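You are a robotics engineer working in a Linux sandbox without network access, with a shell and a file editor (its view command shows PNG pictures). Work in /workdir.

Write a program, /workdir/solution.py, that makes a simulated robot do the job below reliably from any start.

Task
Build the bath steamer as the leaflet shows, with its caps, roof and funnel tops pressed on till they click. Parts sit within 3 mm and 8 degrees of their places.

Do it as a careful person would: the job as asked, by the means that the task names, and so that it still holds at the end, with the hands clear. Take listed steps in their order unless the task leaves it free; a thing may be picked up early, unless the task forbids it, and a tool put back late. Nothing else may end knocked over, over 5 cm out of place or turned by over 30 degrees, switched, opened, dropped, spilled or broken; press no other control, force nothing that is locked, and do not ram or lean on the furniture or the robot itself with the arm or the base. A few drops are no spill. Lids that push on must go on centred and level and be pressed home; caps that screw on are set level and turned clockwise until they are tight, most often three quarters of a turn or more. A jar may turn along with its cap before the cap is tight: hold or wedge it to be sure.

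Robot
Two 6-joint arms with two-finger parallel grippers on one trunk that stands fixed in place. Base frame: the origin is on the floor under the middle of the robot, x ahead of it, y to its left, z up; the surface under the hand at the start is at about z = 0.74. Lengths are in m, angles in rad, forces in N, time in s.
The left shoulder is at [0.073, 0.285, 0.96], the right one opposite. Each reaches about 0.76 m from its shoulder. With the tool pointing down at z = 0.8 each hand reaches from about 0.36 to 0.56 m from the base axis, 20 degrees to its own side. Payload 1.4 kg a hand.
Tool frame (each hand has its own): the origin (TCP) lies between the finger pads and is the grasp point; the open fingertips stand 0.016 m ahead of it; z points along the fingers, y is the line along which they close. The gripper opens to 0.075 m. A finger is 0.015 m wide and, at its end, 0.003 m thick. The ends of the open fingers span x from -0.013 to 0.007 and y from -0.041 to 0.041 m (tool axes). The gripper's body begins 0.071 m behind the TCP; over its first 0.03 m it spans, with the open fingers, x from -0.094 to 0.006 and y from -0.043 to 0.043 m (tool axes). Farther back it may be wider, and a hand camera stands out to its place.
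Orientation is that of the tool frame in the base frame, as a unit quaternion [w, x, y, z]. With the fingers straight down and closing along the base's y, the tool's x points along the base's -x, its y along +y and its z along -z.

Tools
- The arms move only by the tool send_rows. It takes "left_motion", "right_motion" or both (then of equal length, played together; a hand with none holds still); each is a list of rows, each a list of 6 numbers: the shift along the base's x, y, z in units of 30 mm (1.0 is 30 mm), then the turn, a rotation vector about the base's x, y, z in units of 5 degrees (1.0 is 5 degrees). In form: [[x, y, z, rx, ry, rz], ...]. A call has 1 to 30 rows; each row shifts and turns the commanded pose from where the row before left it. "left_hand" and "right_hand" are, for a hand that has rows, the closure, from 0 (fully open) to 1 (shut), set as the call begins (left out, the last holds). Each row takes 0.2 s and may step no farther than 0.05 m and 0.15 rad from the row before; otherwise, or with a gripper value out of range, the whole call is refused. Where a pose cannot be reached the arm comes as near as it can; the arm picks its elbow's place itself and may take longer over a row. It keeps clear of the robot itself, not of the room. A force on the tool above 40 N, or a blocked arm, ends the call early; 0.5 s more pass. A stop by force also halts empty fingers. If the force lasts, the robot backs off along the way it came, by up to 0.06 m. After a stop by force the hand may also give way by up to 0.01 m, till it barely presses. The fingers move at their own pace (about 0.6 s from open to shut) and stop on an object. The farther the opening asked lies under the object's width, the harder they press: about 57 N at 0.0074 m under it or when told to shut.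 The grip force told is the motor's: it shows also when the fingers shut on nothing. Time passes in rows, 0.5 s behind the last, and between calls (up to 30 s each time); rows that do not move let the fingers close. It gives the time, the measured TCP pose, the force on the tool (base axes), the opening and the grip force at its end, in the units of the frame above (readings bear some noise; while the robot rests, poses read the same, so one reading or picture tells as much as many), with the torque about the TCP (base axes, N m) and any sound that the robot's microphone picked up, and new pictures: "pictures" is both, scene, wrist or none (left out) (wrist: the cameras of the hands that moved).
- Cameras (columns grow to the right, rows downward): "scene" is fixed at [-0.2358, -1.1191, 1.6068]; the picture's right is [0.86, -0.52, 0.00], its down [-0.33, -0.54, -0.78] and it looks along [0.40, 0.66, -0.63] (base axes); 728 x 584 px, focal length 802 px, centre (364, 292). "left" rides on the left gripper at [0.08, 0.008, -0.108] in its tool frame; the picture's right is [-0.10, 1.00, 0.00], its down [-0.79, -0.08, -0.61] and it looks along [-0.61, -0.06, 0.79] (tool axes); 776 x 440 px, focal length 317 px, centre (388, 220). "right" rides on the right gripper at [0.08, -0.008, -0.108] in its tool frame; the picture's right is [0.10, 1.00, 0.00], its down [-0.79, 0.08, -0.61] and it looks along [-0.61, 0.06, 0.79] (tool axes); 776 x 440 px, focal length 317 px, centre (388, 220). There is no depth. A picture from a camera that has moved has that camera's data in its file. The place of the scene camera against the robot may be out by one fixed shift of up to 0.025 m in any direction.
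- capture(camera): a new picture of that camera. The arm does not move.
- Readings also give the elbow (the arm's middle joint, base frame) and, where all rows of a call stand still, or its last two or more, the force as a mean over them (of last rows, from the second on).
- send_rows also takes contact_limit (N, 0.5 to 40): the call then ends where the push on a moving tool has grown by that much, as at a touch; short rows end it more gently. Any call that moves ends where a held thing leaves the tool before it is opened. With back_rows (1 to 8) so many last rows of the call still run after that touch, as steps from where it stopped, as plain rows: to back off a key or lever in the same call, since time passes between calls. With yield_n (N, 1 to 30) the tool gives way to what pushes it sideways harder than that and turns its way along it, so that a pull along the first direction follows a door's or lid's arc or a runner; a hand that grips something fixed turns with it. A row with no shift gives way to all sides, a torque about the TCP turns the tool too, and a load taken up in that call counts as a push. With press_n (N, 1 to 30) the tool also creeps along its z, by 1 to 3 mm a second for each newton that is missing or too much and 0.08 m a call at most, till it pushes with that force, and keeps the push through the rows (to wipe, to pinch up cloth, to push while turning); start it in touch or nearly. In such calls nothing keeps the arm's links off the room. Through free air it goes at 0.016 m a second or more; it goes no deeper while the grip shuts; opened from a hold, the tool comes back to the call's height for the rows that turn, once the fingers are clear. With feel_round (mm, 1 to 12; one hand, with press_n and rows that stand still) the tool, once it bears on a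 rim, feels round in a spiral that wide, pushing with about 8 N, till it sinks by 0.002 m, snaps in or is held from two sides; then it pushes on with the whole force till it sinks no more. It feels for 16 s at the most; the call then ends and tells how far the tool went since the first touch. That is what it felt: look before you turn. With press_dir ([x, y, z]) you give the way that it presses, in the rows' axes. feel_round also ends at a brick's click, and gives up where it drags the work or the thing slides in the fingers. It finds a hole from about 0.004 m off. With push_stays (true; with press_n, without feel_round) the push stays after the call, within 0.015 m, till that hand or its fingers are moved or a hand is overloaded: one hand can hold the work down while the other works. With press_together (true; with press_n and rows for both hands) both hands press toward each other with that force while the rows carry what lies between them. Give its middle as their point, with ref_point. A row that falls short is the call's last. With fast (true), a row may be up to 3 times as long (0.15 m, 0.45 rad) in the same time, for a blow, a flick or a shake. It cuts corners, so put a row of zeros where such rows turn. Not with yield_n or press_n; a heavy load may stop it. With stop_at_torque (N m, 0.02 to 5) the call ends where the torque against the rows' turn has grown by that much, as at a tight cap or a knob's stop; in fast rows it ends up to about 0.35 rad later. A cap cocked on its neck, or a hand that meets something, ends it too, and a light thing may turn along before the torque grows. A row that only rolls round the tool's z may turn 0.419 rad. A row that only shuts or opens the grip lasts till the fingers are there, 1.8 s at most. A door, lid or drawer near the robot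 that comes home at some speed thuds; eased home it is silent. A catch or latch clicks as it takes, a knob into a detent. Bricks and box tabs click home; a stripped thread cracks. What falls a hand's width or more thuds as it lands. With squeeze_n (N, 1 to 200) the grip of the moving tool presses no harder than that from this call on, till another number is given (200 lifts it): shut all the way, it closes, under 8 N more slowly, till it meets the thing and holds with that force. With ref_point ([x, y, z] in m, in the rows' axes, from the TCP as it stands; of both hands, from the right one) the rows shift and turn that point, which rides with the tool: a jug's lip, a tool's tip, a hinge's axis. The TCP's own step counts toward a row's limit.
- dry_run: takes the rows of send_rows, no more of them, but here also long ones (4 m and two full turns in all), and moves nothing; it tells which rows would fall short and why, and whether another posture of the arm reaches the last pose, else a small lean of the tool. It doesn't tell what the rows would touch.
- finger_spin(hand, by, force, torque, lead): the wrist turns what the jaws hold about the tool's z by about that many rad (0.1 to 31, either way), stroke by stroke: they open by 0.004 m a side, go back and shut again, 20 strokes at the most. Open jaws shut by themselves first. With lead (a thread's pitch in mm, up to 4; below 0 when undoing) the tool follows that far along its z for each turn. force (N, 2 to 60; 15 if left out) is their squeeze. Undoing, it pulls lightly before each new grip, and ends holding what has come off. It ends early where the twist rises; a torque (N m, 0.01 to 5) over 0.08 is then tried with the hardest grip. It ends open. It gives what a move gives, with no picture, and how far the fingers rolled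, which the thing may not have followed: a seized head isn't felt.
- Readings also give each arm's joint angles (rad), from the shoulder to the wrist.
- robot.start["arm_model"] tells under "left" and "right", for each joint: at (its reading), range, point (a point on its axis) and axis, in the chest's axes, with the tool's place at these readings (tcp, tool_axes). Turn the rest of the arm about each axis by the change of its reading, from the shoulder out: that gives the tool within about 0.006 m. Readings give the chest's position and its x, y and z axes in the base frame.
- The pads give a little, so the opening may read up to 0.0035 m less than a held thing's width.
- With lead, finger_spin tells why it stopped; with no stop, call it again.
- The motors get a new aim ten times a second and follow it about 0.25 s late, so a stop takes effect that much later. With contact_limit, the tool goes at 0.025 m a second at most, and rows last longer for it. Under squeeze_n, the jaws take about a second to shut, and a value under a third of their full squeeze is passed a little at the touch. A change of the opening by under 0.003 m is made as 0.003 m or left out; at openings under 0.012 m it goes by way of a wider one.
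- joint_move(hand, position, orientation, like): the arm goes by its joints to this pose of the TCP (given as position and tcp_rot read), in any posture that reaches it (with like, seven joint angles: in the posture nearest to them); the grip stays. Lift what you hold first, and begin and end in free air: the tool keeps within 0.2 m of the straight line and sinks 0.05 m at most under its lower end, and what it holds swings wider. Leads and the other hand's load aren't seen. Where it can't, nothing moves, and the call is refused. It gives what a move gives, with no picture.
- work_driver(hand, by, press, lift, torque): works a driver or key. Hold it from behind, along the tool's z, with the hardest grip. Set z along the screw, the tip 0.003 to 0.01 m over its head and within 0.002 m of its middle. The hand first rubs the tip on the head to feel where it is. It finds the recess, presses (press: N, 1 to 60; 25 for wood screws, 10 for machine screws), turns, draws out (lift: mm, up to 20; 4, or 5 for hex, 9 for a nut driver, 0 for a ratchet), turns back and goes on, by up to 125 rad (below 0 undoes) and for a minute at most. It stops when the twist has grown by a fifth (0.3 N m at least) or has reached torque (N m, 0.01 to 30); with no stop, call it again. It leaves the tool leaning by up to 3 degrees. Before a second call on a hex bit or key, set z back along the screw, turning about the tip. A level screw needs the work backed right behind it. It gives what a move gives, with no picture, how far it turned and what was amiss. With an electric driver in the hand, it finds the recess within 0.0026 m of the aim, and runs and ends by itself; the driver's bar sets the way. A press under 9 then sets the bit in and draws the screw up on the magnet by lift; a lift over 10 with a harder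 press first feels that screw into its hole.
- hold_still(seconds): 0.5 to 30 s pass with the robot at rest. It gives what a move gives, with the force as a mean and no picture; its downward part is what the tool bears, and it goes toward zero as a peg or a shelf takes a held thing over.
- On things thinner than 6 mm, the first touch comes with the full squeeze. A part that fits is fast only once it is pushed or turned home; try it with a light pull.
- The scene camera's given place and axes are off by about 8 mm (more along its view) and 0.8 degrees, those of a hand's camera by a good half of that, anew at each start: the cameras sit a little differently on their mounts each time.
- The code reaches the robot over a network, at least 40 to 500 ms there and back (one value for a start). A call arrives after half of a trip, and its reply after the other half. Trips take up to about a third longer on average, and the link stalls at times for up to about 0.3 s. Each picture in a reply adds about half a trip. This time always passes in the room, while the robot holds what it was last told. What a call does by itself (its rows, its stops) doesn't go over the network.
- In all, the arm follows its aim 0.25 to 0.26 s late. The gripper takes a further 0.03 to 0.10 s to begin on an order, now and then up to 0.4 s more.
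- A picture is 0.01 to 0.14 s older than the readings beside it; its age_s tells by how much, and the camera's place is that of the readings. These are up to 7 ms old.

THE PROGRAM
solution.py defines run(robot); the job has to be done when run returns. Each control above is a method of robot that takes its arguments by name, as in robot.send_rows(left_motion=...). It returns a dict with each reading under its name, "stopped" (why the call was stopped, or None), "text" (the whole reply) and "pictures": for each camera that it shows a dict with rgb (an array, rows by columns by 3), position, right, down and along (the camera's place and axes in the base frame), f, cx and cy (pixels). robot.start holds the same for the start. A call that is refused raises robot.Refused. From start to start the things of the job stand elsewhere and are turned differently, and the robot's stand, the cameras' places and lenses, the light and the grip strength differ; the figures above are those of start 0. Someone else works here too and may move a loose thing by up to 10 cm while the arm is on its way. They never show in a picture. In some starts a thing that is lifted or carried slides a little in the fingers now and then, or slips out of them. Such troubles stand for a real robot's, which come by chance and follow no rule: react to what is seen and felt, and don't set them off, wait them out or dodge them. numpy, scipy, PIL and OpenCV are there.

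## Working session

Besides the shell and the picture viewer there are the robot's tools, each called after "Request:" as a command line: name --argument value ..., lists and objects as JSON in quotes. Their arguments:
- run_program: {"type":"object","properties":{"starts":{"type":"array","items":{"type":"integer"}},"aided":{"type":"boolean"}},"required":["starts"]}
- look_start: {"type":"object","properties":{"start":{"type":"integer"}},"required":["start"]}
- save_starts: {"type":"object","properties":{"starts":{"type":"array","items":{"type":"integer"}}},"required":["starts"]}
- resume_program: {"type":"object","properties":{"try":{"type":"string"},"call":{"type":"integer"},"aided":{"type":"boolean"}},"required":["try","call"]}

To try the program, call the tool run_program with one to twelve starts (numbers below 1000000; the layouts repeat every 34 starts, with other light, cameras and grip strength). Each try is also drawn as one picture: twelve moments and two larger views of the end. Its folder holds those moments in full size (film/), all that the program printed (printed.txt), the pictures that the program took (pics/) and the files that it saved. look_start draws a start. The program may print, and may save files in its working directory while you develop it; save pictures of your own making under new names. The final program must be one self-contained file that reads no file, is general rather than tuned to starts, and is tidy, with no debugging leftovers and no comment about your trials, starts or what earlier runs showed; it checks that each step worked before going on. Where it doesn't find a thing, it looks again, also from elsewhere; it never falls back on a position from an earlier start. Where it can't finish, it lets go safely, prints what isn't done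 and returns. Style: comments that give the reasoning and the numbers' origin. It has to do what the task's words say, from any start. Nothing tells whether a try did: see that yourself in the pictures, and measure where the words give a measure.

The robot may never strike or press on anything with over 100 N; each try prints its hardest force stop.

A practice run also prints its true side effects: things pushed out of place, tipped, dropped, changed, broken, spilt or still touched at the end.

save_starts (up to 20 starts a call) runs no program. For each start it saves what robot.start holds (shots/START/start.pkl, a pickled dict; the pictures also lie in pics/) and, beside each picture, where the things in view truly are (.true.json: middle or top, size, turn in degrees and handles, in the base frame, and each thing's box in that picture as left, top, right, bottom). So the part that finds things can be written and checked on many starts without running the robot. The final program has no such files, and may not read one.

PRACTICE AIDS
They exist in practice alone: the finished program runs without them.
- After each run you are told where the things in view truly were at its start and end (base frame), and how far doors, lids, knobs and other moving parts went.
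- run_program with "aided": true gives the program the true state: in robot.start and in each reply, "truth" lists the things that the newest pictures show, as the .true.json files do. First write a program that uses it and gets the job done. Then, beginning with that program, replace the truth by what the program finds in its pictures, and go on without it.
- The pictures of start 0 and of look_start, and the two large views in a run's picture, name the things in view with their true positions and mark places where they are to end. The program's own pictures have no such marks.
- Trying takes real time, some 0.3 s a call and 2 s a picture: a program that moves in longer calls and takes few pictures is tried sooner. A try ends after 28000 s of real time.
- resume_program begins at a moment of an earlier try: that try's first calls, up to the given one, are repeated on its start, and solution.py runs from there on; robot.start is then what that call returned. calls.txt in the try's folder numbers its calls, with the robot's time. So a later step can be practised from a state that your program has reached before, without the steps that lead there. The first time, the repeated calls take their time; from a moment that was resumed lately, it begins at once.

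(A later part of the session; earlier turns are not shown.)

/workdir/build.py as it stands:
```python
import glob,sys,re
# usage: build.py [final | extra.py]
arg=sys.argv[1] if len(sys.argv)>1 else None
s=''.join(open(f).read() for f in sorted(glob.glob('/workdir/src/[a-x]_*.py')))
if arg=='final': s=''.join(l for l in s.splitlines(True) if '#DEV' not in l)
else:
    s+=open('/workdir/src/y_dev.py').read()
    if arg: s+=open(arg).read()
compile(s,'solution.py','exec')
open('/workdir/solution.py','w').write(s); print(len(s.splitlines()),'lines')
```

```bash
cd /workdir && cat src/e_plan.py
```

```text
# ---------------------------------------------------------------- the leaflet's steps

# parent: what the part sits on; at: where, in mm; entry: how far above that it
# is just clear of its pin or socket; click: whether it is a push fit.
Seat = collections.namedtuple("Seat", "kind parent at entry click", defaults=(False,))
MIDSHIPS, UPPER_DECK, RING = sum(PINS) / 2, MAIN_DECK + 30 + 9, 16


def on_pin(kind, x, z, click=False):
    return Seat(kind, "hull", (x, 0, z), PIN_TOP - z, click)


STEPS = [
    Seat("wheel", "hull", (POST_X, 0, 40), 15.7),
    *(Seat("cap", "hull", (POST_X, y, POST_TOP - 6), 6, True) for y in (POST_Y, -POST_Y)),
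    on_pin("saloon", MIDSHIPS, MAIN_DECK),
    on_pin("deck", MIDSHIPS, MAIN_DECK + 30),
    *(on_pin(colour + " ring", x, UPPER_DECK + level * RING)
      for level, colours in enumerate((("red", "blue"), ("white", "white"), ("blue", "red")))
      for colour, x in zip(colours, PINS)),
    *(on_pin("funnel top", x, UPPER_DECK + 3 * RING, True) for x in PINS),
    Seat("wheelhouse", "deck", (FORE_STUD[0], 0, 8.6), FORE_STUD[2] - 8.6),
    Seat("roof", "wheelhouse", (0, 0, 27.7), 6.6, True),
    Seat("mast", "hull", (*SOCKETS[0], MAIN_DECK), SOCKET_TOP - MAIN_DECK),
    Seat("lifebuoy", "deck", (AFT_STUD[0], 0, 8.6), AFT_STUD[2] - 8.6),
    Seat("sailor", "hull", (*SOCKETS[1], MAIN_DECK), SOCKET_TOP - MAIN_DECK),
    Seat("captain", "hull", (*SOCKETS[2], MAIN_DECK), SOCKET_TOP - MAIN_DECK)]


# ---------------------------------------------------------------- ways to hold things

Grip = collections.namedtuple("Grip", "frame width cost")       # frame: the tool's, in the part's
HEEL = np.array([4.8, 0.0, 15.6]) * MM      # the fingertips' corner that is lowest when they tilt forward
TILTS = np.array([0, 8, 15, 22, 28, 34, 40, 45, 50, 54, 58, 63, -8, -16, -26, -36, -42]) * DEG
# Round parts: diameter, height of the fingertips over the foot, and how unwelcome
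# that hold is. The tips stay 2 mm over the table and 3 mm over a socket's rim.
WAISTS = {"roof": [(41.8, 2, 0)], "wheelhouse": [(36, 8, 0), (36, 16, 0.5)], "lifebuoy": [(31.4, 1.5, 0)],
          "funnel top": [(28.8, 6, 0)], "cap": [(22.6, 2, 0), (22.6, 4.5, 1)],
          "mast": [(19.6, 13, 0), (19.6, 17, 0.3), (6.4, 35, 1)],
          **{kind: [(19.4, 12, 0), (19.4, 17, 0.5), (18.8, 33, 2)] for kind in ("sailor", "captain")},
          **{colour + " ring": [(24.6, 3, 0), (24.6, 8, 1)] for colour in ("red", "blue", "white")}}


def pinch(point, heading, tilt):
    """The tool with its lowest corner at a point's height and the upright line
    through that point well within the pads, whose tips are 11 mm wide."""
    tool = hand_pose(point, heading, tilt)
    back = 5.5 * MM * np.clip(1 - tilt / (60 * DEG), 0, 1) * np.array([np.cos(heading), np.sin(heading), 0])
    return shifted(tool, UP * 11 * MM * max(-np.sin(tilt), 0) - back - tool[:3, :3] @ HEEL)


def turns(count, axis=UP):
    return np.array([pose(rotation=rot(np.multiply(axis, 2 * np.pi * k / count))) for k in range(count)])


@functools.lru_cache(None)
def grips(kind):
    if kind == "wheel":     # by its side discs with the tips 2 mm clear of the hub, or else across the paddles
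        return [Grip(hand_pose((-0.7 * MM, 0, 22 * MM), 0, 0), 44.2 * MM, 0)] + [
            Grip(pinch((0, -8 * MM * np.sin(tilt), -14 * MM), np.pi / 2, tilt), 51.6 * MM, 1.5) for tilt in TILTS]
    if kind in ("saloon", "deck"):      # the saloon high up, or the pins would meet the palm
        width, height = (52, 17) if kind == "saloon" else (57.8, 2)
        return [Grip(pinch(np.array([x, 0, height]) * MM, heading, tilt), width * MM, (x / 45) ** 2)
                for x in (0, -25, 25, -50, 50, -70, 70) for tilt in TILTS
                for heading in ((0,) if kind == "saloon" else (0, np.pi))]
    every = [Grip(pinch(UP * height * MM, heading, tilt), width * MM, cost) for width, height, cost in WAISTS[kind]
             for tilt in TILTS for heading in np.arange(0, 360 if kind == "mast" else 1, 15) * DEG]
    if kind != "mast":
        return every
    aloft = cloud(kind)[cloud(kind)[:, 2] > 70 * MM]       # its top and its pennant must not touch the hand
    return [grip for grip in every if all(
        distance(hand_bodies(side, grip.width, grip.frame), aloft) > min(0.2 * grip.width, 4 * MM) for side in SIDES)]


@functools.lru_cache(None)
def likenesses(kind):
    """The turns that leave a part looking the same."""
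    if kind == "wheel":
        return (turns(2)[:, None] @ turns(60, (0, 1, 0))).reshape(-1, 4, 4)
    return turns(36 if kind in ROUND else 2 if kind == "saloon" else 1)


def alike(kind, frame, near):
    """The frame, turned in the ways that don't matter for this kind to be nearest to another."""
    def spun(start, axis):
        twist = Rotation.from_matrix((inv(start) @ near)[:3, :3]).as_quat()
        return start @ pose(rotation=rot(np.eye(3)[axis] * 2 * np.arctan2(twist[axis], twist[3])))

    if kind in ROUND:
        return spun(frame, 2)
    frames = [spun(f, 1) for f in frame @ turns(2)] if kind == "wheel" else frame @ likenesses(kind)
    return min(frames, key=lambda f: norm(gap(f, near)[3:]))


@functools.lru_cache(None)
def cloud(kind):
    """Points 3 to 4 mm apart on a part's edges and upper faces."""
    solids = [solid for solid in SHAPES[kind] if not solid.hollow]
    points = [np.linspace(*ends, 4) for solid in solids for ends in solid.edges]
    for solid in solids:
        low, high = solid.corners.min(0), solid.corners.max(0)
        top = box(*(np.arange(low[i], high[i], 4 * MM) for i in (0, 1)), [high[2]])
        points.append(top[(top @ solid.planes[:, :3].T + solid.planes[:, 3]).max(1) < 1e-5])
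    points = np.concatenate(points)
    return points[np.unique((points / (2 * MM)).round(), axis=0, return_index=True)[1]]


def distance(bodies, points, far=0.03):
    """How near the bodies come to the points; below 0 if they overlap."""
    for solids, frame in bodies:
        local = apply(inv(frame), points)
        for solid in solids:
            near = local[np.einsum("ij,ij->i", *2 * [local - solid.centre]) < (solid.radius + max(far, 0)) ** 2]
            far = (near @ solid.planes[:, :3].T + solid.planes[:, 3]).max(1).min(initial=far)
    return far


# ---------------------------------------------------------------- planning

def polar(side, swing, radius, twist=0.0, tilt=0.0, z=0.97):
    """A tool pose by its bearing and distance from the shoulder; angles in degrees."""
    x, y = shoulder(side)[:2] + radius * np.array([np.cos(swing * DEG), np.sin(swing * DEG)])
    return hand_pose((x, y, z), (swing + twist) * DEG, tilt * DEG)


# An idle arm waits drawn in; the left one can't swing out, as a wall is there.
PARKED = {"left": polar("left", 0, 0.15), "right": polar("right", -60, 0.19)}
Plan = collections.namedtuple("Plan", "cost side grip pick place")
NO_PLAN = Plan(np.inf, *[None] * 4)
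WIDE, LOOSE = 14 * MM, 5 * MM       # how much wider than a part the fingers take it, and let it go
HOVER = 45 * MM                     # how far the hand comes straight down and goes straight up


def cell_of(points):
    return tuple(((points[..., :2] - CORNER) / CELL).round().astype(int).clip(0, np.subtract(GRID, 1)).T)


class Room:
    """What a hand has to keep clear of. Things in 'gone' are left out, and the
    steamer is taken as moved by 'towed'."""

    def __init__(self, world, gone=(), towed=np.eye(4)):
        self.world, steamer = world, world.steamer()
        clouds = {thing: apply(thing.frame, cloud(thing.kind)) for thing in world.known()}
        self.points = np.concatenate([np.zeros((0, 3))] + [apply(towed, points) if thing in steamer else points
                                                           for thing, points in clouds.items() if thing not in gone])
        table = cv2.morphologyEx(np.uint8(world.bare.reshape(GRID)), cv2.MORPH_OPEN, np.ones((3, 3)))
        for points in clouds.values():
            table[cell_of(points)] = 1
        table = cv2.morphologyEx(table, cv2.MORPH_CLOSE, np.ones((13, 13)))
        # Where no table was seen, there is the wall on the left and, ahead, the
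        # leaflet, which leans back by 23 degrees and is 0.28 m high.
        x, y = CELLS[:, :2].T.reshape(2, *GRID)
        beyond = (table == 0) & (x > 0.53)
        self.heights = TABLE_Z + np.minimum(CELL * np.cumsum(beyond, 0) / np.tan(23 * DEG), 0.29) * beyond
        self.heights[y > y[table > 0].max(initial=0.42)] = 2.0
        table[cell_of(self.points)] = 0
        self.free = CELL * cv2.distanceTransform(table, cv2.DIST_L2, 5)     # to the nearest thing or edge

    def clearance(self, side, tool, opening, load=()):
        """How far the hand and its load are from other things; -1 if they meet the room or the robot."""
        read, places, axes = chain(side, self.world.joints(side, tool))
        # The fifth joint's motor juts out ahead of the wrist.
        motor = apply(tool @ inv(read), places[4] + 0.07 * SIDES[side] * axes[4]) + box(*[(-0.03, 0.03)] * 3)
        bodies = hand_bodies(side, min(opening, 0.075), tool)
        corners = np.concatenate([apply(frame, s.corners) for solids, frame in bodies for s in solids] + [motor])
        floor = self.heights[cell_of(corners)] + np.where(norm(corners - tool[:3, 3], axis=1) > 0.05, 2 * MM, -3 * MM)
        # The robot keeps the hands out of a box round its shelf, going by its readings.
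        x, y, z = apply(read @ inv(tool), corners).T
        idle = PARKED["left" if side == "right" else "right"] @ pose((-0.03, 0, 0))
        by_idle = (abs(apply(inv(idle), corners)[:, :2]) < (0.14, 0.08)).all(1) & (z > idle[2, 3] - 0.04)
        if ((corners[:, 2] < floor) | by_idle | ((x < 0.168) & (abs(y) < 0.47) & (z < 0.862))).any():
            return -1.0
        bodies += [(solids, tool @ place) for solids, place in load]
        return distance(bodies, self.points[(abs(self.points - tool[:3, 3]) < 0.2).all(1)])

    def strains(self, side, tools, rise):
        """The cost of each tool pose to the arm, there and that much higher; infinite out of reach."""
        higher = tools.copy()
        higher[..., 2, 3] += rise
        room = self.world.leeway(side, np.array([tools, higher])).min(0)
        tilt = np.arctan2(-tools[..., 2, 0], -tools[..., 2, 2]) / DEG
        # The more the hand tilts, the flatter its camera looks and the less it tells of depth.
        cost = 5 * (0.3 - room).clip(0) + ((tilt - 5) / 30) ** 2
        return np.where((room > 0.01) & (abs(tools[..., 2, 1]) < 0.12) & (abs(tilt) < 66), cost, np.inf)

    def spare(self, kind, frame):
        """How much bare table there would be round a part."""
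        return self.free[cell_of(apply(frame, cloud(kind)[::1 + len(cloud(kind)) // 300]))].min()

    def spots(self, kind, rest):
        """Poses in which a part can be set down with room round it."""
        level = kind in ROUND and abs(rest[2, 2]) > 0.9
        places = box(np.arange(0.26, 0.62, 0.05), np.arange(-0.65, 0.36, 0.05), [0])[:, :2]
        places = sorted(places, key=lambda p: -min(self.free[cell_of(p)], 0.1) + 0.05 * abs(p[0] - 0.4))
        frames = [upright(*place, yaw) @ rest for place in places
                  for yaw in np.arange(0, 1 if level else 180 if kind in ("saloon", "wheel") else 360, 30) * DEG]
        return [frame for frame in frames if self.spare(kind, frame) > 0.025]


class Stances:
    """The tool poses that hold a part in one pose, by arm, grip and likeness.
    Nearness to other things is slow to find, so it is added to a pose's cost
    only when that pose is the cheapest so far."""

    def __init__(self, room, kind, frame, holds, extra=WIDE, rise=0.0):
        self.room, self.holds, self.extra, self.frame = room, holds, extra, frame
        self.tools = (frame @ likenesses(kind))[None] @ np.array([grip.frame for grip in holds])[:, None]
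        self.costs = np.array([room.strains(side, self.tools, max(rise, HOVER)) for side in SIDES])
        self.costs += np.array([grip.cost for grip in holds])[:, None] / 2
        for side, tool in room.world.failed:
            again = (norm(self.tools[..., :3, 3] - tool[:3, 3], axis=-1) < 0.03) & (
                norm(self.tools[..., :3, :3] - tool[:3, :3], axis=(-2, -1)) < 0.4)
            self.costs[list(SIDES).index(side)] += 3 * again
        self.least, self.checked = self.costs.min(2), set()

    def best(self, key):
        return self.tools[key[1], self.costs[key].argmin()]

    def sure(self, key):
        """Whether the cheapest pose for this arm and grip has its full cost; if not, it gets it."""
        index = (*key, self.costs[key].argmin())
        if index in self.checked:
            return True
        self.checked.add(index)
        clear = self.room.clearance(list(SIDES)[key[0]], self.best(key), self.holds[key[1]].width + self.extra)
        self.costs[index] += (max(8 * MM - clear, 0) / (4 * MM)) ** 2 if clear > 0.5 * MM else np.inf
        self.least[key] = self.costs[key].min()
        return False


def cheapest(first, middles, last=None):
    """The best way to carry a part from first to one of the middles, counting
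    the way on from there to last. Without first, it only takes hold of the middle."""
    if not middles:
        return NO_PLAN
    least = np.array([middle.least for middle in middles])
    while True:
        legs = [least + end.least for end in (first, last) if end] or [least]
        totals = sum(leg.min((1, 2)) for leg in legs)
        n = totals.argmin()
        if totals[n] == np.inf:
            return NO_PLAN
        keys = [np.unravel_index(leg[n].argmin(), leg.shape[1:]) for leg in legs]
        if (all(end.sure(key) for end, key in zip((first, last), keys) if end)
                and all(middles[n].sure(key) for key in keys)):
            side, grip = keys[0]
            return Plan(totals[n], list(SIDES)[side], middles[n].holds[grip],
                        (first or middles[n]).best(keys[0]), middles[n].best(keys[0]))
        least[n] = middles[n].least


def parent_of(world, seat):
    return world.things[KIT.index(seat.parent)]


def seat_pose(world, seat):
    return parent_of(world, seat).frame @ pose(np.array(seat.at) * MM)


def seat_stances(room, seat, holds=None, towed=np.eye(4)):
    return Stances(room, seat.kind, towed @ seat_pose(room.world, seat), holds or grips(seat.kind),
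                   LOOSE, (seat.entry + 12) * MM)


def carrying(world, thing, seat):
    """The best next move with a loose part, and whether that puts it in its seat.
    Otherwise it is set down where either arm gets a better hold of it, or stood up."""
    room, kind, holds = Room(world, [thing]), thing.kind, grips(thing.kind)
    first, last = Stances(room, kind, thing.frame, holds), seat_stances(room, seat)
    direct = cheapest(first, [last])
    if direct.cost < 3.5:
        return direct, True
    for rest in rests(kind):
        stops = [Stances(room, kind, frame, holds) for frame in room.spots(kind, rest)]
        relay = cheapest(first, stops, last)
        if relay.cost < np.inf or direct.cost < np.inf or thing.frame[2, 2] > 0.9 or not stops:
            break
        if rest[2, 2] > 0.9:       # a part on its head is first laid on its side
            last = min(stops, key=lambda stop: -room.spare(kind, stop.frame))
    return (direct, True) if direct.cost < relay.cost + 1.5 else (relay._replace(cost=relay.cost + 1.5), False)


def handles(world, thing):
    """Holds for sliding a thing over the table. The steamer is gripped by an empty
    socket or by its wheel; on a loose part the fingertips just press, 40 mm apart."""
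    tilts, headings = TILTS[:11], np.arange(0, 360, 15) * DEG
    if thing is world.hull:
        taken = [other.seat.at[:2] for other in world.steamer() if other.seat]
        holds = [Grip(pinch(np.array([*socket, MAIN_DECK + 2]) * MM, heading, tilt), 27.4 * MM, 1)
                 for socket in SOCKETS if socket not in taken for heading in headings for tilt in tilts]
        if STEPS[0].at[:2] in taken:
            wheel = grips("wheel")[0]
            holds += [wheel._replace(frame=pose(np.array(STEPS[0].at) * MM) @ turn @ wheel.frame)
                      for turn in likenesses("wheel")]
        return holds
    top = {"saloon": 29.4, "deck": 8.6}.get(thing.kind, cloud(thing.kind)[:, 2].max() / MM) + 4
    along = {"saloon": (0, -50, 50), "deck": (0, -25, 25)}.get(thing.kind, (0,))
    return [Grip(pinch(np.array([x, 0, top]) * MM, heading, tilt), (40 * MM if len(along) > 1 else 16 * MM) - WIDE, 0)
            for x in along for heading in headings for tilt in tilts]


def sliding(world, thing, afterwards):
    """The best way to slide a thing over free table. afterwards(move) gives the
    Stances whose cost the slide is to bring down, and a cost to add."""
    group = world.steamer() if thing is world.hull else [thing]
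    room, holds, start = Room(world, group), handles(world, thing), thing.frame
    first = Stances(Room(world), "hull", start, holds)
    moves = []
    for x, y, turn in box(np.arange(-0.15, 0.04, 0.03), np.arange(-0.09, 0.1, 0.03), np.arange(-45, 46, 15) * DEG):
        step = np.array([x, y, 0, 0, 0, turn])
        if all(room.spare(thing.kind, nudged(start, step * share)) > 0 for share in np.linspace(1, 0.2, 8)):
            stances, more = afterwards(nudged(start, step) @ inv(start))
            more += 8 * np.hypot(x, y) + abs(turn)
            moves.append((stances.least.min() + more, more, stances, nudged(start, step)))
    best = NO_PLAN
    for bound, more, stances, end in sorted(moves, key=lambda move: move[0]):
        if bound >= best.cost:
            break
        plan = cheapest(first, [Stances(room, "hull", end, holds)])
        cost = 0.3 * plan.cost + more + (cheapest(None, [stances]).cost if plan.cost < np.inf else 0)
        if cost < best.cost:
            best = plan._replace(cost=cost)
    return best


def towing(world, seats):
    """How to slide the steamer so that the first of these seats, and if possible the rest, is easy to reach."""
    room, later = Room(world), [seats[i] for i in {len(seats) // 2, len(seats) - 1}]

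    def afterwards(move):
        rest = sum(min(seat_stances(room, seat, towed=move).least.min(), 6) for seat in later)
        return seat_stances(Room(world, towed=move), seats[0], towed=move), 0.3 * rest

    return sliding(world, world.hull, afterwards)


def fetching(world, thing):
    """How to drag a part that no grip reaches to where one does."""
    room = Room(world, [thing])
    return sliding(world, thing, lambda move: (Stances(room, thing.kind, move @ thing.frame, grips(thing.kind)), 0))


def clearing(world, wanted, stances_in):
    """A loose part that keeps the hand from the wanted one or from its seat, and how to set it aside.
    stances_in(room) gives the blocked Stances."""
    place = stances_in(Room(world)).frame[:3, 3]
    near = {thing: norm(thing.frame[:3, 3] - place) for thing in world.known(wanted) if thing not in world.steamer()}
    for thing in sorted(near, key=near.get):
        if near[thing] < 0.22 and cheapest(None, [stances_in(Room(world, [wanted, thing]))]).cost < np.inf:
            room, holds = Room(world, [thing]), grips(thing.kind)
            spots = [frame for frame in room.spots(thing.kind, rests(thing.kind)[0]) if norm(frame[:3, 3] - place) > 0.2]
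            plan = cheapest(Stances(room, thing.kind, thing.frame, holds),
                            [Stances(room, thing.kind, frame, holds) for frame in spots])
            if plan.cost < np.inf:
                return thing, plan
    return None, NO_PLAN
```

```bash
cd /workdir && cat src/f_arm.py src/y_dev.py
```

```text
# ---------------------------------------------------------------- moving

class Trouble(Exception):
    """A step didn't go as meant; the job looks again and has another go."""


class Moved(Trouble):
    """Something isn't where the plan took it to be."""


class Arm:
    """One arm. Poses named 'tool' are true ones; 'read' and 'command' are as the motors have them."""

    def __init__(self, robot, world, side):
        self.robot, self.world, self.side = robot, world, side
        self.mount = MOUNTS[side]
        self.held = self.hold = None       # the thing in the fingers, and its pose in the tool's frame
        self.width = 0.0                   # the opening with which it was taken
        self.trim = np.zeros(3)            # added to commands to make up for friction and sag
        self.clicks = 0
        self.note(robot.start)
        self.command = self.read

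    def note(self, reply):
        self.reply = reply
        turn = Rotation.from_quat(np.roll(reply[self.side + "_tcp_rot"], -1))
        self.read = pose(reply[self.side + "_position"], turn.as_matrix())
        self.opening = reply[self.side + "_grip_width"]
        self.force = np.array(reply[self.side + "_force"])
        self.picture = (reply.get("pictures") or {}).get(self.side)

    @property
    def tool(self):
        return self.world.tool(self.side, self.read)[0]

    @property
    def load(self):
        return [(self.held.solids, self.hold)] if self.held else []

    def send(self, commands, opening=None, **options):
        """Play commanded poses, one a row."""
        if opening is not None:
            options[self.side + "_hand"] = float(np.clip(1 - opening / OPEN, 0, 1))
        rows = np.array([gap(b, a) for a, b in zip([self.command] + commands, commands)])
        options[self.side + "_motion"] = (rows / np.repeat((30 * MM, 5 * DEG), 3)).tolist()
        self.note(self.robot.send_rows(**options))
        self.clicks += any(sound in str(self.reply.get("heard")) for sound in ("snap", "click"))
        # After a stop or a row that fell short, the robot's next row starts from where it got to.
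        stopped, short = self.reply["stopped"], "out of reach" in self.reply["text"]
        self.command = self.read if stopped or short else commands[-1]
        sent(self, commands, options)  #DEV
        if self.held and self.opening < 0.6 * self.width:
            self.held.last, dropped, self.held = self.tool @ self.hold, self.held, None
            raise Trouble(f"the {dropped} slipped out of the fingers")
        if stopped or norm(gap(self.command, commands[-1])[:3]) > 0.02:
            raise Trouble(f"the {self.side} arm stopped: {stopped or 'out of reach'}")

    def play(self, way, pace=0.04, pictures="none", **options):
        """Follow a list of readings in rows of at most pace (m) and 0.13 rad."""
        # A picture is older than the readings beside it, so the arm first comes to rest.
        way = [shifted(read, self.trim) for read in way + way[-1:] * 2 * (pictures != "none")]
        while way:
            commands = [self.command]
            while way and len(commands) <= 30:
                step = gap(way[0], commands[-1])
                count = 1 + int(max(norm(step[:3]) / pace, norm(step[3:]) / 0.13))
                commands.append(way.pop(0) if count == 1 else nudged(commands[-1], step / count))
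            self.send(commands[1:], pictures="none" if way else pictures, **options)

    def move(self, tool, pace=0.02, **options):
        """Go straight to a pose."""
        self.play([self.world.reading(self.side, tool)], pace, **options)

    def steer(self, tool, gains=(0.6, 0.6, 0.0), pace=0.01):
        """Move, and trim the next command by a share of the miss, which it returns.
        What counts is the place of the held thing, if there is one."""
        self.move(tool, pace)
        point = self.hold[:3, 3] if self.held else HEEL
        miss = apply(self.tool, point) - apply(tool, point)
        self.trim = (self.trim - gains * miss).clip(-12 * MM, 12 * MM)
        return miss

    def settle(self, tool, within, tries=6):
        """Steer to a pose until the miss is within bounds; three times as much is a failure."""
        for _ in range(tries):
            miss = abs(self.steer(tool, 0.6)) / within
            if miss.max() < 1:
                return
        if miss.max() > 3:
            raise Trouble(f"the {self.side} hand doesn't get to its aim")

    def fingers(self, opening, **options):
        self.send([self.command] * 2, opening, **options)

    def raised(self, tool, height):
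        """The pose that much higher, leaned outward as far as the wrist then needs."""
        axis = np.cross(tool[:3, 3] - shoulder(self.side), UP)
        tools = np.array([nudged(tool, np.r_[UP * height, axis / norm(axis) * lean * DEG])
                          for lean in (*range(0, 46, 2), *range(-2, -20, -2))])
        return tools[np.minimum(self.world.leeway(self.side, tools), min(height, 0.05)).argmax()]

    def route(self, goal, opening):
        """Poses that lead to the goal: straight up as far as needed, across by the joints, and straight down."""
        world, side, room, start = self.world, self.side, Room(self.world), self.tool

        def climb(tool, level):
            height = max(level - tool[2, 3], 0)
            return [tool] + [self.raised(tool, h) for h in np.linspace(0, height, 1 + int(np.ceil(height / 0.025)))[1:]]

        def across(a, b):
            ends = world.joints(side, np.array([a, b]))
            count = 3 + int(max(norm(gap(b, a)[:3]) / 0.03, np.ptp(ends, axis=0).max() / 0.11))
            return [world.tool(side, chain(side, joints)[0])[0] for joints in np.linspace(*ends, count)[1:-1]]

        def risk(way):
            """By how much a way lacks 2 cm of clearance; right over its ends less will do."""
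            aside = [min(norm(gap(tool, end) * (1, 1, 0, 0.1, 0.1, 0.1)) for end in (start, goal)) for tool in way]
            clear = np.array([room.clearance(side, tool, opening, self.load) for tool in way])
            return (np.minimum(0.02, 0.5 * np.array(aside)) - clear).clip(0).sum() + 0.1 * (clear < 0).sum()

        ways = []
        levels = np.arange(max(start[2, 3], goal[2, 3]) - 0.06, 1.02, 0.03)
        for drawn_in, level in itertools.product((False, True), [min(start[2, 3], goal[2, 3]) + 0.02, *levels]):
            up, down = climb(start, level), climb(goal, level)
            stops = [up[-1], down[-1]]
            if drawn_in:       # round the leaflet, and away from the wall while the hand turns
                joints = world.joints(side, np.array(stops))
                joints[:, 0], joints[:, 1:5] = np.minimum(joints[:, 0].mean(), 0.5), (0.15, 1.6, 1.25, np.pi / 2)
                joints[:, 0] = joints[:, 0].clip(0.35 if side == "left" else -1)
                stops[1:1] = [chain(side, q)[0] for q in joints]
            middle = [tool for a, b in itertools.pairwise(stops) for tool in across(a, b)]
            # Each corner is given twice, as the lagging arm would cut it.
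            ways.append((risk(middle), up[1:] + up[1:][-1:] + middle + down[1:][-1:] + down[::-1]))
            if ways[-1][0] < 0.002:
                break
        worst, way = min(ways, key=lambda way: way[0])
        if worst > 0.02 or drawn_in: log("poor route", CALLS[0], float(worst), len(ways))  #DEV
        return way

    def travel(self, goal, opening=None, **options):
        way = self.route(goal, max(self.opening, opening or 0))
        self.trim[:] = 0
        self.play([self.world.reading(self.side, tool) for tool in way], 0.045, opening=opening, **options)
        # Friction leaves the arm up to 3 mm and 0.6 degrees off; the rest is a wrong idea of its command.
        miss, slack = gap(self.read, self.command), np.repeat((3 * MM, 0.6 * DEG), 3)
        if norm(miss / slack) > 3: log("  ! off", CALLS[0], miss * K6, self.force)  #DEV
        self.command = nudged(self.command, miss - miss.clip(-slack, slack))

    def rise(self, height, **options):
        """Go straight up from where the hand is, which also ends any push downward."""
        start = self.world.tool(self.side, shifted(self.command, -self.trim))[0]
        start[2, 3] = self.tool[2, 3]
        self.move(self.raised(start, height) if self.world.leeway(self.side, shifted(start, UP * height)) < -0.03
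                  else shifted(start, UP * height), 0.012, **options)

    def view(self):
        """The newest picture, with the held thing measured in it."""
        picture = self.picture or self.robot.capture(camera=self.side)["pictures"][self.side]
        self.picture = None
        look = Look(self.world, self.side, picture, self.mount, self.opening)
        if self.held:
            self.measure_hold(look)
        return look

    def measure_hold(self, look):
        """The pads fix a thing across the fingers, but along them it can slide and swivel."""
        part = look.tool @ self.hold      # nor do they set how a round body is turned about its axis
        axis = part[:3, 1 if self.held.kind == "wheel" else 2] * (5 * DEG if self.held.kind in ("wheel", "mast") else 0)
        spin = np.r_[np.cross(axis, apply(look.tool, HEEL) - part[:3, 3]), axis]
        body, fits = [(self.held.solids, inv(pose(HEEL)) @ self.hold)], []
        for slack, span, reaches in ((1, 0, (5, 3, 2)), (4, 24, (10, 6, 4, 3, 2))):
            prior = belief((1.5 * slack, 0.5, 0.7 * slack), (0.5, 0.7 * slack ** 2, 0.5), look.tool[:3, :3])
            prior = inv(inv(prior) + np.outer(spin, spin))
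            fits.append(look.view.fit(body, look.tool @ pose(HEEL), look.others(), prior, span, reaches))
            if fits[-1].share > 0.7:
                break
        fit = fits[-1] if fits[-1].share > fits[0].share + 0.12 else fits[0]
        note(look, self.held, fit, 1)  #DEV
        log("  hold", fit.share, gap(inv(look.tool) @ fit.frame, pose(HEEL)) * K6)  #DEV
        if fit.share > FOUND:
            self.hold = inv(look.tool) @ fit.frame @ body[0][1]
            look.seen.add(self.held)
        look.load = self.load

    def find_mount(self, shots):
        """The camera sits some mm off its given place; the fingers' outline tells by how much."""
        frame, prior, span = np.eye(4), belief(4, 0.3), 30
        for picture, opening in shots:
            view = Look(self.world, self.side, picture, self.mount, opening).view
            view.frame = MOUNTS[self.side]
            fit = view.fit(hand_bodies(self.side, opening), frame, [], prior, span, (14, 10, 6, 4, 3, 2)[0 if span else 3:])
            frame, prior, span = fit.frame, prior + fit.info, 0
        self.mount = inv(frame) @ MOUNTS[self.side]

import pickle, time
K6=np.r_[[1e3]*3,[57.3]*3]
np.set_printoptions(precision=1,suppress=True,linewidth=200)
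CALLS=[0]; SENT=[]; LOGS=[]; NPIC=[0]; QUIET=[False]
def log(*a):
    s=' '.join(('%.2f'%x if isinstance(x,float) else str(x)) for x in a)
    if QUIET[0]:
        with open('log.txt','a') as f: f.write(s+'\n')
    else: print(s)
def note(look,thing,fit,x):
    if hasattr(look.view,'last'): look.__dict__.setdefault('notes',[]).append((thing.kind,fit,x,look.view.last))
def sent(arm,batch,options):
    r=arm.reply
    SENT.append(dict(side=arm.side,cmd=batch[-1],read=arm.read,F=arm.force,T=r[arm.side+'_torque'],w=arm.opening,text=r['text'],n=CALLS[0],opt={k:v for k,v in options.items() if 'motion' not in k}))
    extra={k:v for k,v in r.items() if not k.startswith(('left','right','chest')) and k not in('text','pictures','clock','truth','stops so far') and not k.startswith('stopped') and v}
    if 'out of reach' in r['text']: log('  !',CALLS[0],[l for l in r['text'].split('\n') if 'out of reach' in l][0][55:250])
    if extra: log('  !',CALLS[0],extra)
def drawlook(look,s=2):
    im=cv2.resize(look.view.rgb[:,:,::-1].clip(0,255).astype('u1'),None,fx=s,fy=s,interpolation=cv2.INTER_CUBIC)
    for kind,fit,x,last in getattr(look,'notes',[]):
        if x<0 and fit.share<.4: continue
        for a,b,su,m in zip(*last[:4]):
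            cv2.circle(im,tuple(((a+.5)*s).astype(int).tolist()),1,(0,255,0) if su>.2 and abs(m)<1 else (0,0,255) if su>.2 else (255,0,255),-1)
    im=im[::-1,::-1].copy()
    for kind,fit,x,last in getattr(look,'notes',[]):
        if x>0 or fit.share>.4: cv2.putText(im,'%s %.2f'%(kind,fit.share),tuple(((look.view.size-last[0].max(0))*s).astype(int).tolist()),0,.5,(255,255,255),1)
    return im
def shown(look):
    cv2.imwrite('l%04d.jpg'%CALLS[0],drawlook(look))
    bad=['%s:%.2f'%(a,f.share) for a,f,x,_ in getattr(look,'notes',[]) if x>0 and f.share<.55]
    if bad: log('  look',CALLS[0],*bad)
class Counted:
    def __init__(s,r): s.r=r; s.start=r.start; s.Refused=r.Refused
    def __getattr__(s,k):
        def f(**a):
            out=getattr(s.r,k)(**a); CALLS[0]+=1; return out
        return f
def tilts_of(p): return [round(np.arctan2(-T[2,0],-T[2,2])/DEG) for T in (p.pick,p.place)] if p.cost<np.inf else ''
def state(job):
    w=job.world
    return dict(errors=w.errors,spread=w.spread,bare=w.bare,looked=w.looked,failed=w.failed,things=[(t.frame,None if t.seat is None else [s is t.seat for s in STEPS].index(True),t.last,t.berth,t.votes) for t in w.things],
      arms={s:(a.mount,a.command,a.trim,a.hold,a.width,a.held and w.things.index(a.held)) for s,a in job.arms.items()},busy=job.arm.side,calls=CALLS[0])
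def checkpoint(job):
    pickle.dump(state(job),open('c%04d.pkl'%CALLS[0],'wb'))
    if CALLS[0]>LIMIT[0]: raise SystemExit
def restore(w,c,job=None):
    w.errors,w.spread,w.bare,w.looked,w.failed=c['errors'],c['spread'],c['bare'],c['looked'],c['failed']
    for t,(f,s,l,b,v) in zip(w.things,c['things']): t.frame,t.seat,t.last,t.berth,t.votes=f,None if s is None else STEPS[s],l,b,v
    if job:
        for s,a in job.arms.items():
            a.mount,a.command,a.trim,a.hold,a.width,h=c['arms'][s]; a.picture=None; a.held=h and w.things[h]
        job.arm=job.arms[c['busy']]; CALLS[0]=c['calls']
RESUME=None
LIMIT=[1200]
_run=run
def run(robot):
    QUIET[0]=True; t=time.time()
    if RESUME:
        import base64,zlib
        Job.survey=lambda job:restore(job.world,pickle.loads(zlib.decompress(base64.b64decode(RESUME))),job)
    try: _run(Counted(robot))
    except SystemExit: print('limit')
    finally:
        pickle.dump(SENT,open('sent.pkl','wb')); log('real',time.time()-t,'cpu',time.process_time(),'calls',CALLS[0])
```

```bash
cd /workdir && cat src/g_job.py; cat t4.py dev.py resume.py
```

```text
# ---------------------------------------------------------------- the job

# Views that between them cover the table: swing, radius, twist and tilt as for polar().
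SURVEY = {"left": ((-45, 0.2), (-55, 0.33), (-25, 0.33), (3, 0.3, 20), (3, 0.4, 20, 5),
                   (2, 0.48, 10, 20), (-15, 0.5, 0, 22), (-38, 0.5, 0, 22)),
          "right": ((0, 0.17), (-55, 0.33), (-15, 0.33), (40, 0.28), (25, 0.36),
                    (25, 0.5, 0, 22), (0, 0.49, 0, 22), (-28, 0.5, 0, 22))}


CAPTIVE = ("wheel", "saloon", "deck", "red ring", "blue ring", "white ring")     # can't be knocked out of their seats
# Sideways offsets (mm) for further tries at a pin or socket, along and across the
# fingers' heading. The camera judges least well along it.
PROBES = ((0, 0), (0, 0), (1.6, 0), (-1.6, 0), (0, 1.4), (0, -1.4), (3.2, 0), (-3.2, 0))


class Job:
    def __init__(self, robot):
        self.world = World()
        self.arms = {side: Arm(robot, self.world, side) for side in SIDES}
        self.arm = None        # the one that is at work
        self.troubles = (Trouble, robot.Refused)

    def use(self, side):
        """Give an arm the table to itself."""
        if self.arm and self.arm.side != side:
            self.arm.travel(PARKED[self.arm.side])
        self.arm = self.arms[side]
        return self.arm

    # ---- looking

    def missing(self):
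        return [thing for thing in self.world.things
                if thing.frame is None and not thing.seat and thing is not self.arm.held]

    def lookout(self, side, *place, z=0.97):
        return self.arms[side].raised(polar(side, *place, z=z - 0.1), 0.1)

    def survey(self):
        world, shots = self.world, []
        for side in ("right", "left"):
            arm = self.arms[side]
            first = (arm.picture, arm.opening)
            arm.travel(PARKED[side], 0.03, pictures="wrist")
            arm.find_mount([first, (arm.picture, arm.opening)])
            shots += [(arm, *first), (arm, arm.picture, arm.opening)]
        for side in ("right", "left"):
            arm = self.use(side)
            for place in SURVEY[side]:
                arm.travel(self.lookout(side, *place), OPEN, pictures="wrist")
                shots.append((arm, arm.picture, arm.opening))
        # The first pass starts from readings that are degrees off; the second one doesn't.
        for least in (0.65, 0.5):
            world.start_over()
            for arm, picture, opening in shots:
                self.take_in(Look(world, arm.side, picture, arm.mount, opening), False, least)
        log("missing", self.missing())  #DEV

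    def take_in(self, look, fallen, least):
        look.follow()
        for thing in self.world.known():
            if thing.doubts > 1 and not thing.seat:
                self.world.lose(thing)
        look.discover(self.missing(), fallen, least)

    def look(self):
        """Take a picture, and measure the held thing and all that is in view."""
        look = self.arm.view()
        self.take_in(look, True, 0.55)
        shown(look)  #DEV
        return look

    def views_of(self, point):
        """Poses from which a hand sees a point of the table from near, just ahead of its fingers."""
        room, views = Room(self.world), []
        for twist, back in ((0, 0.04), (50, 0.0), (-50, 0.0), (0, 0.14)):
            for side in sorted(SIDES, key=lambda side: norm(point - shoulder(side)) - 0.1 * (side == self.arm.side)):
                x, y, _ = point - shoulder(side)
                tool = polar(side, np.arctan2(y, x) / DEG, np.clip(np.hypot(x, y) - back, 0.17, 0.58), twist, z=0.87)
                tool = self.arms[side].raised(tool, 0.05)
                if self.world.leeway(side, tool) > 0 and room.clearance(side, tool, OPEN) > 0.015:
                    views.append((side, tool))
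                    break
        return views

    def search(self, thing, rounds):
        """Look for a thing, first where it was, then all over the table and again from other places."""
        where = np.array([0.35, 0, TABLE_Z]) if thing.last is None else thing.last[:3, 3]
        near = [] if thing.last is None else self.views_of(where)
        for swing, z in ((0, 0.97), (-8, 0.93))[:rounds]:
            views = [(side, self.lookout(side, place[0] + swing, *place[1:], z=z))
                     for side in SIDES for place in SURVEY[side]]
            while views and thing.frame is None:
                views.sort(key=lambda view: norm(view[1][:2, 3] - where[:2]) + 0.15 * (view[0] != self.arm.side))
                side, tool = (near or views).pop(0)
                self.use(side).travel(tool, OPEN, pictures="wrist")
                self.look()
        return thing.frame is not None

    def approach(self, thing, goal, opening=None):
        """Travel to a pose by a thing, making sure on the way and there that it hasn't been moved."""
        planned = thing.frame
        for height in (0.05, 0):
            self.arm.travel(self.arm.raised(goal(), height) if height else goal(), opening, pictures="wrist")
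            self.look()
            if thing.frame is not None and not height and thing.doubts and not thing.seat:
                self.world.lose(thing)
            if thing.frame is None or (
                    abs(gap(alike(thing.kind, thing.frame, planned), planned)) > np.repeat((0.012, 0.2), 3)).any():
                raise Moved(f"the {thing} isn't where it was")

    # ---- handling

    def reach(self, thing, plan):
        """Bring the open fingers to a grip on a thing; gives the thing's frame as the grip means it."""
        arm = self.use(plan.side)

        def part():
            return alike(thing.kind, thing.frame, plan.pick @ inv(plan.grip.frame))

        top = apply(thing.frame, cloud(thing.kind))[:, 2].max()
        rise = UP * np.clip(top + 0.012 - apply(plan.pick, HEEL)[2], 0.015, HOVER)
        self.tried = (plan.side, plan.pick)
        self.approach(thing, lambda: shifted(part() @ plan.grip.frame, rise), min(plan.grip.width + WIDE, OPEN))
        arm.steer(shifted(part() @ plan.grip.frame, rise - UP * 0.008), 0.6)
        arm.settle(part() @ plan.grip.frame, 0.9 * MM)
        log("  at", gap(arm.tool, part() @ plan.grip.frame) * K6, arm.force)  #DEV
        return part()

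    def grasp(self, thing, plan):
        part, arm = self.reach(thing, plan), self.arm
        arm.fingers(0)
        log("  width", arm.opening * 1e3, plan.grip.width * 1e3, arm.force)  #DEV
        if abs(arm.opening - plan.grip.width) > 4 * MM:
            arm.fingers(plan.grip.width + WIDE)
            raise Trouble(f"the fingers missed the {thing}")
        # Closing centres the part between the fingers and leaves the rest of the miss.
        miss = (inv(arm.tool) @ part @ plan.grip.frame)[:3, 3] * (1, 0, 1)
        return pose(miss) @ inv(plan.grip.frame)

    def pick(self, thing, plan):
        hold, arm = self.grasp(thing, plan), self.arm
        arm.held, arm.hold, arm.width = thing, hold, arm.opening
        self.world.put(thing, None)
        self.tried = (plan.side, plan.place)
        arm.rise(0.025)

    def let_go(self, frame, seat=None):
        """Take the push off the held part, which now rests in that pose, open, and draw the fingers off it."""
        arm, thing = self.arm, self.arm.held
        thing.seat, arm.held = seat, None
        thing.berth = seat and inv(self.world.hull.frame) @ frame
        self.world.put(thing, frame)
        thing.votes = 50.0
        arm.rise(0)
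        arm.fingers(max(arm.width + LOOSE + MM, 13 * MM))
        top = apply(frame, cloud(thing.kind))[:, 2].max()
        arm.rise(np.clip(top + 0.015 - apply(arm.tool, HEEL)[2], 0.025, HOVER), pictures="wrist")
        self.look()
        log("  sits", gap(thing.frame, frame) * K6 if thing.frame is not None else None, thing.doubts)  #DEV

    def holder(self, frame, near):
        """The tool pose that puts the held part in a pose, as it now lies in the fingers."""
        arm = self.arm
        return alike(arm.held.kind, frame, near @ arm.hold) @ inv(arm.hold)

    def check_hold(self, tool):
        arm = self.arm
        if self.world.leeway(arm.side, tool) < -0.05 or (
                Room(self.world).clearance(arm.side, tool, arm.width + 2 * MM) < -1.5 * MM):
            raise Trouble(f"the {arm.held} lies too far askew in the fingers")

    def set_down(self, plan):
        arm, frame = self.arm, plan.place @ inv(plan.grip.frame)
        arm.travel(shifted(self.holder(frame, plan.place), UP * 0.02), pictures="wrist")
        self.look()
        if Room(self.world).spare(arm.held.kind, frame) < CELL:
            raise Moved("something else is in that place")
        for height in (10, 3, 0, -2, -4, -6):
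            miss = arm.steer(shifted(self.holder(frame, plan.place), UP * height * MM), (0.5, 0.5, 0.6 * (height > 5)))
            if miss[2] > 2 * MM and height < 0:
                break
        self.let_go(frame)

    def put_by(self):
        """Set the held part down wherever there is room."""
        arm, room = self.arm, Room(self.world)
        kind, hold = arm.held.kind, [Grip(inv(arm.hold), arm.width, 0)]
        for rest, lift in itertools.product(rests(kind), (0, 5 * MM, 12 * MM)):
            plan = cheapest(None, [Stances(room, kind, shifted(spot, UP * lift), hold) for spot in room.spots(kind, rest)])
            if plan.cost < np.inf:
                return self.set_down(plan._replace(place=shifted(plan.place, -UP * lift)))
        raise Trouble(f"there is no place for the {kind}")

    def thread(self, seat, aim):
        """Lower the held part onto its pin or into its socket; tells whether it got home.

        The arm gives about 1 mm for 2 N, so a part that stays 4.5 mm behind its aim is resting on something.
        """
        arm, clicks = self.arm, self.arm.clicks
        arm.settle(aim(seat.entry + 3.5), np.array([0.7, 0.7, 1.5]) * MM)
        end = 0 if seat.click else -3
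        heights = [h for h in seat.entry - np.array([-1, 1.5, 4, 7]) if h > end + 1] + [5] * (seat.entry > 16) + [end]
        for height in heights:
            # Once the part is guided, steering against the guide would only push the steamer about.
            miss = arm.steer(aim(height), (0.5, 0.5, 0) if height > seat.entry - 3 else 0, 0.007) / MM
            log("  h", float(height), miss, arm.force)  #DEV
            if miss[2] > (8 if seat.click else 4.5):
                break
        while seat.click and arm.clicks == clicks and arm.force[2] < 30 and miss[2] < 22:
            height -= 2
            miss = arm.steer(aim(height), (0.3, 0.3, 0), 0.005) / MM
            log("  p", float(height), miss, arm.force)  #DEV
        return arm.clicks > clicks if seat.click else height + miss[2] < 3

    def fit_in(self, seat, plan):
        world, arm = self.world, self.arm

        def aim(height, offset=(0, 0)):
            tool = self.holder(seat_pose(world, seat), plan.place)
            across = tool[:3, 1]
            return shifted(tool, (UP * height + np.cross(across, UP) * offset[0] + across * offset[1]) * MM)

        self.approach(world.hull, lambda: aim(seat.entry + 10))
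        for offset in PROBES:
            self.check_hold(aim(0))
            home = self.thread(seat, functools.partial(aim, offset=offset))
            # The steamer stands loose, so every touch may have shifted it a little.
            world.loosen(world.steamer(), belief((1, 1, 0.05), (0.05, 0.05, 0.5)))
            if home:
                return self.let_go(aim(0) @ arm.hold, seat)
            log("  JAM", CALLS[0])  #DEV
            arm.move(aim(seat.entry + 8), 0.008, pictures="wrist")
            if world.hull not in self.look().seen:
                raise Moved("the hull isn't where it was")
        raise Trouble(f"the {seat.kind} doesn't go home")

    def slide(self, thing, plan):
        """Move a thing over the table: the steamer held in the fingers, a part under their tips."""
        towed = thing is self.world.hull
        start = (self.grasp if towed else self.reach)(thing, plan)
        arm, down = self.arm, -UP * (0 if towed else 8 * MM)
        first = arm.tool
        arm.move(shifted(first, down), 0.003)
        log("  press", gap(arm.tool, first) * K6, arm.force)  #DEV
        step = gap(plan.place @ inv(plan.grip.frame), plan.pick @ inv(plan.grip.frame))
        way = [nudged(thing.frame, step * share) @ inv(thing.frame) @ first for share in np.linspace(0.1, 1, 10)]
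        arm.play([self.world.reading(arm.side, shifted(tool, down)) for tool in way], 0.008)
        log("  slid", gap(arm.tool, way[-1]) * K6, arm.force)  #DEV
        votes = thing.votes
        self.world.put(thing, nudged(thing.frame, step))
        thing.votes = votes
        arm.fingers(plan.grip.width + WIDE)
        arm.rise(HOVER, pictures="wrist")
        if thing not in self.look().seen and thing.frame is not None:
            self.world.lose(thing)

    # ---- the order of things

    def advance(self, seats):
        """Make the next move toward filling the first of these seats."""
        world, seat = self.world, seats[0]
        if self.arm.held:
            return self.put_by()
        parts = [thing for thing in world.known() if thing.kind == seat.kind and not thing.seat]
        for thing in self.missing():
            needed = thing is world.hull or (thing.kind == seat.kind and not parts)
            # A thing that has gone astray could be in the hand's way, so it is looked for at once.
            if needed or thing.last is not None:
                found, thing.last = self.search(thing, 2 if needed else 1), None
                if needed and not found:
                    raise Trouble(f"the {thing} can't be found")
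                return None
        access = cheapest(None, [seat_stances(Room(world, parts), seat)])
        if access.cost > 6:
            plan = towing(world, seats)
            log("TOW", access.cost, plan.cost)  #DEV
            if plan.cost < access.cost - 1:
                return self.slide(world.hull, plan)
        plan, direct, thing = min(((*carrying(world, thing, seat), thing) for thing in parts), key=lambda o: o[0].cost)
        log(seat.kind, plan.side, plan.cost, direct, "call", CALLS[0], tilts_of(plan))  #DEV
        if plan.cost == np.inf:
            blocked = (functools.partial(seat_stances, seat=seat) if access.cost == np.inf else
                       functools.partial(Stances, kind=thing.kind, frame=thing.frame, holds=grips(thing.kind)))
            wanted, direct = thing, False
            thing, plan = clearing(world, wanted, blocked)
            log("CLEAR", thing, plan.cost)  #DEV
            if not thing:
                plan = fetching(world, wanted) if access.cost < np.inf else NO_PLAN
                log("FETCH", plan.cost)  #DEV
                if plan.cost == np.inf:
                    raise Trouble(f"neither arm can bring the {wanted} to its place")
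                return self.slide(wanted, plan)
        self.pick(thing, plan)
        return self.fit_in(seat, plan) if direct else self.set_down(plan)

    def recover(self, trouble):
        """Back off upward, and shun the pose that went wrong unless a moved thing was to blame."""
        log("TROUBLE", CALLS[0], trouble)  #DEV
        if self.tried and not isinstance(trouble, Moved):
            self.world.failed.append(self.tried)
        with contextlib.suppress(*self.troubles):
            self.arm.rise(0.03 * (self.arm.tool[2, 3] < 0.93), pictures="wrist")
            self.look()

    def left_to_do(self):
        return [seat for seat in STEPS if not any(thing.seat is seat for thing in self.world.things)]

    def build(self):
        tries = collections.Counter()
        while self.left_to_do():
            seats, self.tried = self.left_to_do(), None
            tries[seats[0]] += 1
            if tries[seats[0]] > 10:
                return
            checkpoint(self)  #DEV
            try:
                self.advance(seats)
            except self.troubles as trouble:
                self.recover(trouble)

    def leave(self):
        with contextlib.suppress(*self.troubles):
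            if self.arm.held:
                self.put_by()
            self.arm.travel(PARKED[self.arm.side])


def run(robot):
    job = Job(robot)
    job.survey()
    job.build()
    job.leave()
    if job.left_to_do():
        print("Not done:", ", ".join(seat.kind for seat in job.left_to_do()))
from dev import *
def tiltof(T): return round(np.arctan2(-T[2,0],-T[2,2])/DEG)
def mk(s):
    W=World(); tr={}
    for f in glob.glob(f'shots/{s}/pics/*.true.json'):
        for t in json.load(open(f))['things']: tr[t['name'],tuple(t['centre'])]=t
    for t in tr.values():
        if t['name'] not in NAMES: continue
        n,T=truepose(t); th=next(x for x in W.things if x.kind==n and x.frame is None); W.put(th,T)
    W.bare[:]=(CELLS[:,1]<max(.42,max(t.frame[1,3] for t in W.known())+.1))&(CELLS[:,0]>min(t.frame[0,3] for t in W.known())-.04)
    return W
if __name__=='__main__':
  for s in map(int,sys.argv[1:]):
    t0=time.time(); W=mk(s); out=[]
    f=lambda p:'%.1f%s%d/%d'%(p.cost,p.side[0],tiltof(p.pick),tiltof(p.place)) if p.cost<np.inf else 'X'
    for i,seat in enumerate(STEPS):
        th=next(x for x in W.things if x.kind==seat.kind and not x.seat)
        for k in range(4):
            b=cheapest(None,[seat_stances(Room(W,[th]),seat)])
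            if b.cost>5:
                p=towing(W,STEPS[i:]); out.append('TOW(%s %s) %s'%(seat.kind,f(b),f(p)))
                if p.cost<b.cost:
                    M=p.place@inv(p.pick); out[-1]+=str((gap(M@W.hull.frame,W.hull.frame)*K6)[[0,1,5]].round())
                    for t in W.steamer(): t.frame=M@t.frame
            if th.frame is None: break
            p,d=carrying(W,th,seat)
            if d:
                if p.cost>5: out.append(seat.kind+' '+f(p))
                break
            if p.cost<np.inf: out.append('relay %s %s'%(seat.kind,f(p))); th.frame=p.place@inv(p.grip.frame); continue
            o,p=clearing(W,lambda gone:Stances(Room(W,[th]+gone),th.kind,th.frame,grips(th.kind)))
            if o: out.append('CLEAR %s for %s %s'%(o,th,f(p))); o.frame=p.place@inv(p.grip.frame); continue
            p=fetching(W,th); out.append('FETCH %s %s'%(th,f(p)))
            if p.cost==np.inf: break
            M=p.place@inv(p.pick); out[-1]+=str((gap(M@th.frame,th.frame)*K6)[[0,1,5]].round()); th.frame=M@th.frame
        W.put(th,seat_pose(W,seat),belief(1,1)); th.seat=seat
    print(s,'%.0fs'%(time.time()-t0),'; '.join(out),flush=True)
import glob,pickle,time,json,sys,os
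for f in sorted(glob.glob('/workdir/src/[a-y]_*.py')): exec(compile(open(f).read(),f,'exec'))
from mont import mont
np.set_printoptions(precision=3,suppress=True,linewidth=200)
K6=np.r_[[1e3]*3,[57.3]*3]
NAMES={'steamer hull':'hull','paddle wheel':'wheel','saloon':'saloon','upper deck':'deck','wheelhouse':'wheelhouse','lifebuoy':'lifebuoy','red funnel ring':'red ring','blue funnel ring':'blue ring','white funnel ring':'white ring','toy captain':'captain','toy sailor':'sailor','mast':'mast','bearing cap':'cap','wheelhouse roof':'roof','funnel top':'funnel top'}
def truepose(t):
    n=NAMES[t['name']]; T=upright(*t['centre'][:2],t['yaw']*DEG)@rests(n)[0]
    if n=='mast': T=T@pose((.010,0,0))
    if n=='deck': T=T@pose((-.0021,0,0))
    return n,T
def drawlook(look,s=2):
    im=cv2.resize(look.view.rgb[:,:,::-1].clip(0,255).astype('u1'),None,fx=s,fy=s,interpolation=cv2.INTER_CUBIC)
    for kind,fit,x,last in getattr(look,'notes',[]):
        if x<0 and fit.share<.4: continue
        for a,b,su,m in zip(*last[:4]):
            cv2.circle(im,tuple(((a+.5)*s).astype(int).tolist()),1,(0,255,0) if su>.2 and abs(m)<1 else (0,0,255) if su>.2 else (255,0,255),-1)
        cv2.putText(im,'%s %.2f'%(kind,fit.share),tuple((last[0].min(0)*s).astype(int).tolist()),0,.5,(0,0,0),1)
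    return im
import sys,zlib,base64,os,pickle,numpy as np
os.system('python3 /workdir/build.py '+' '.join(sys.argv[2:]))
s=open('/workdir/solution.py').read()
open('/workdir/solution.py','w').write(s.replace('RESUME=None','RESUME=%r'%base64.b64encode(zlib.compress(open(sys.argv[1],'rb').read()))))
```

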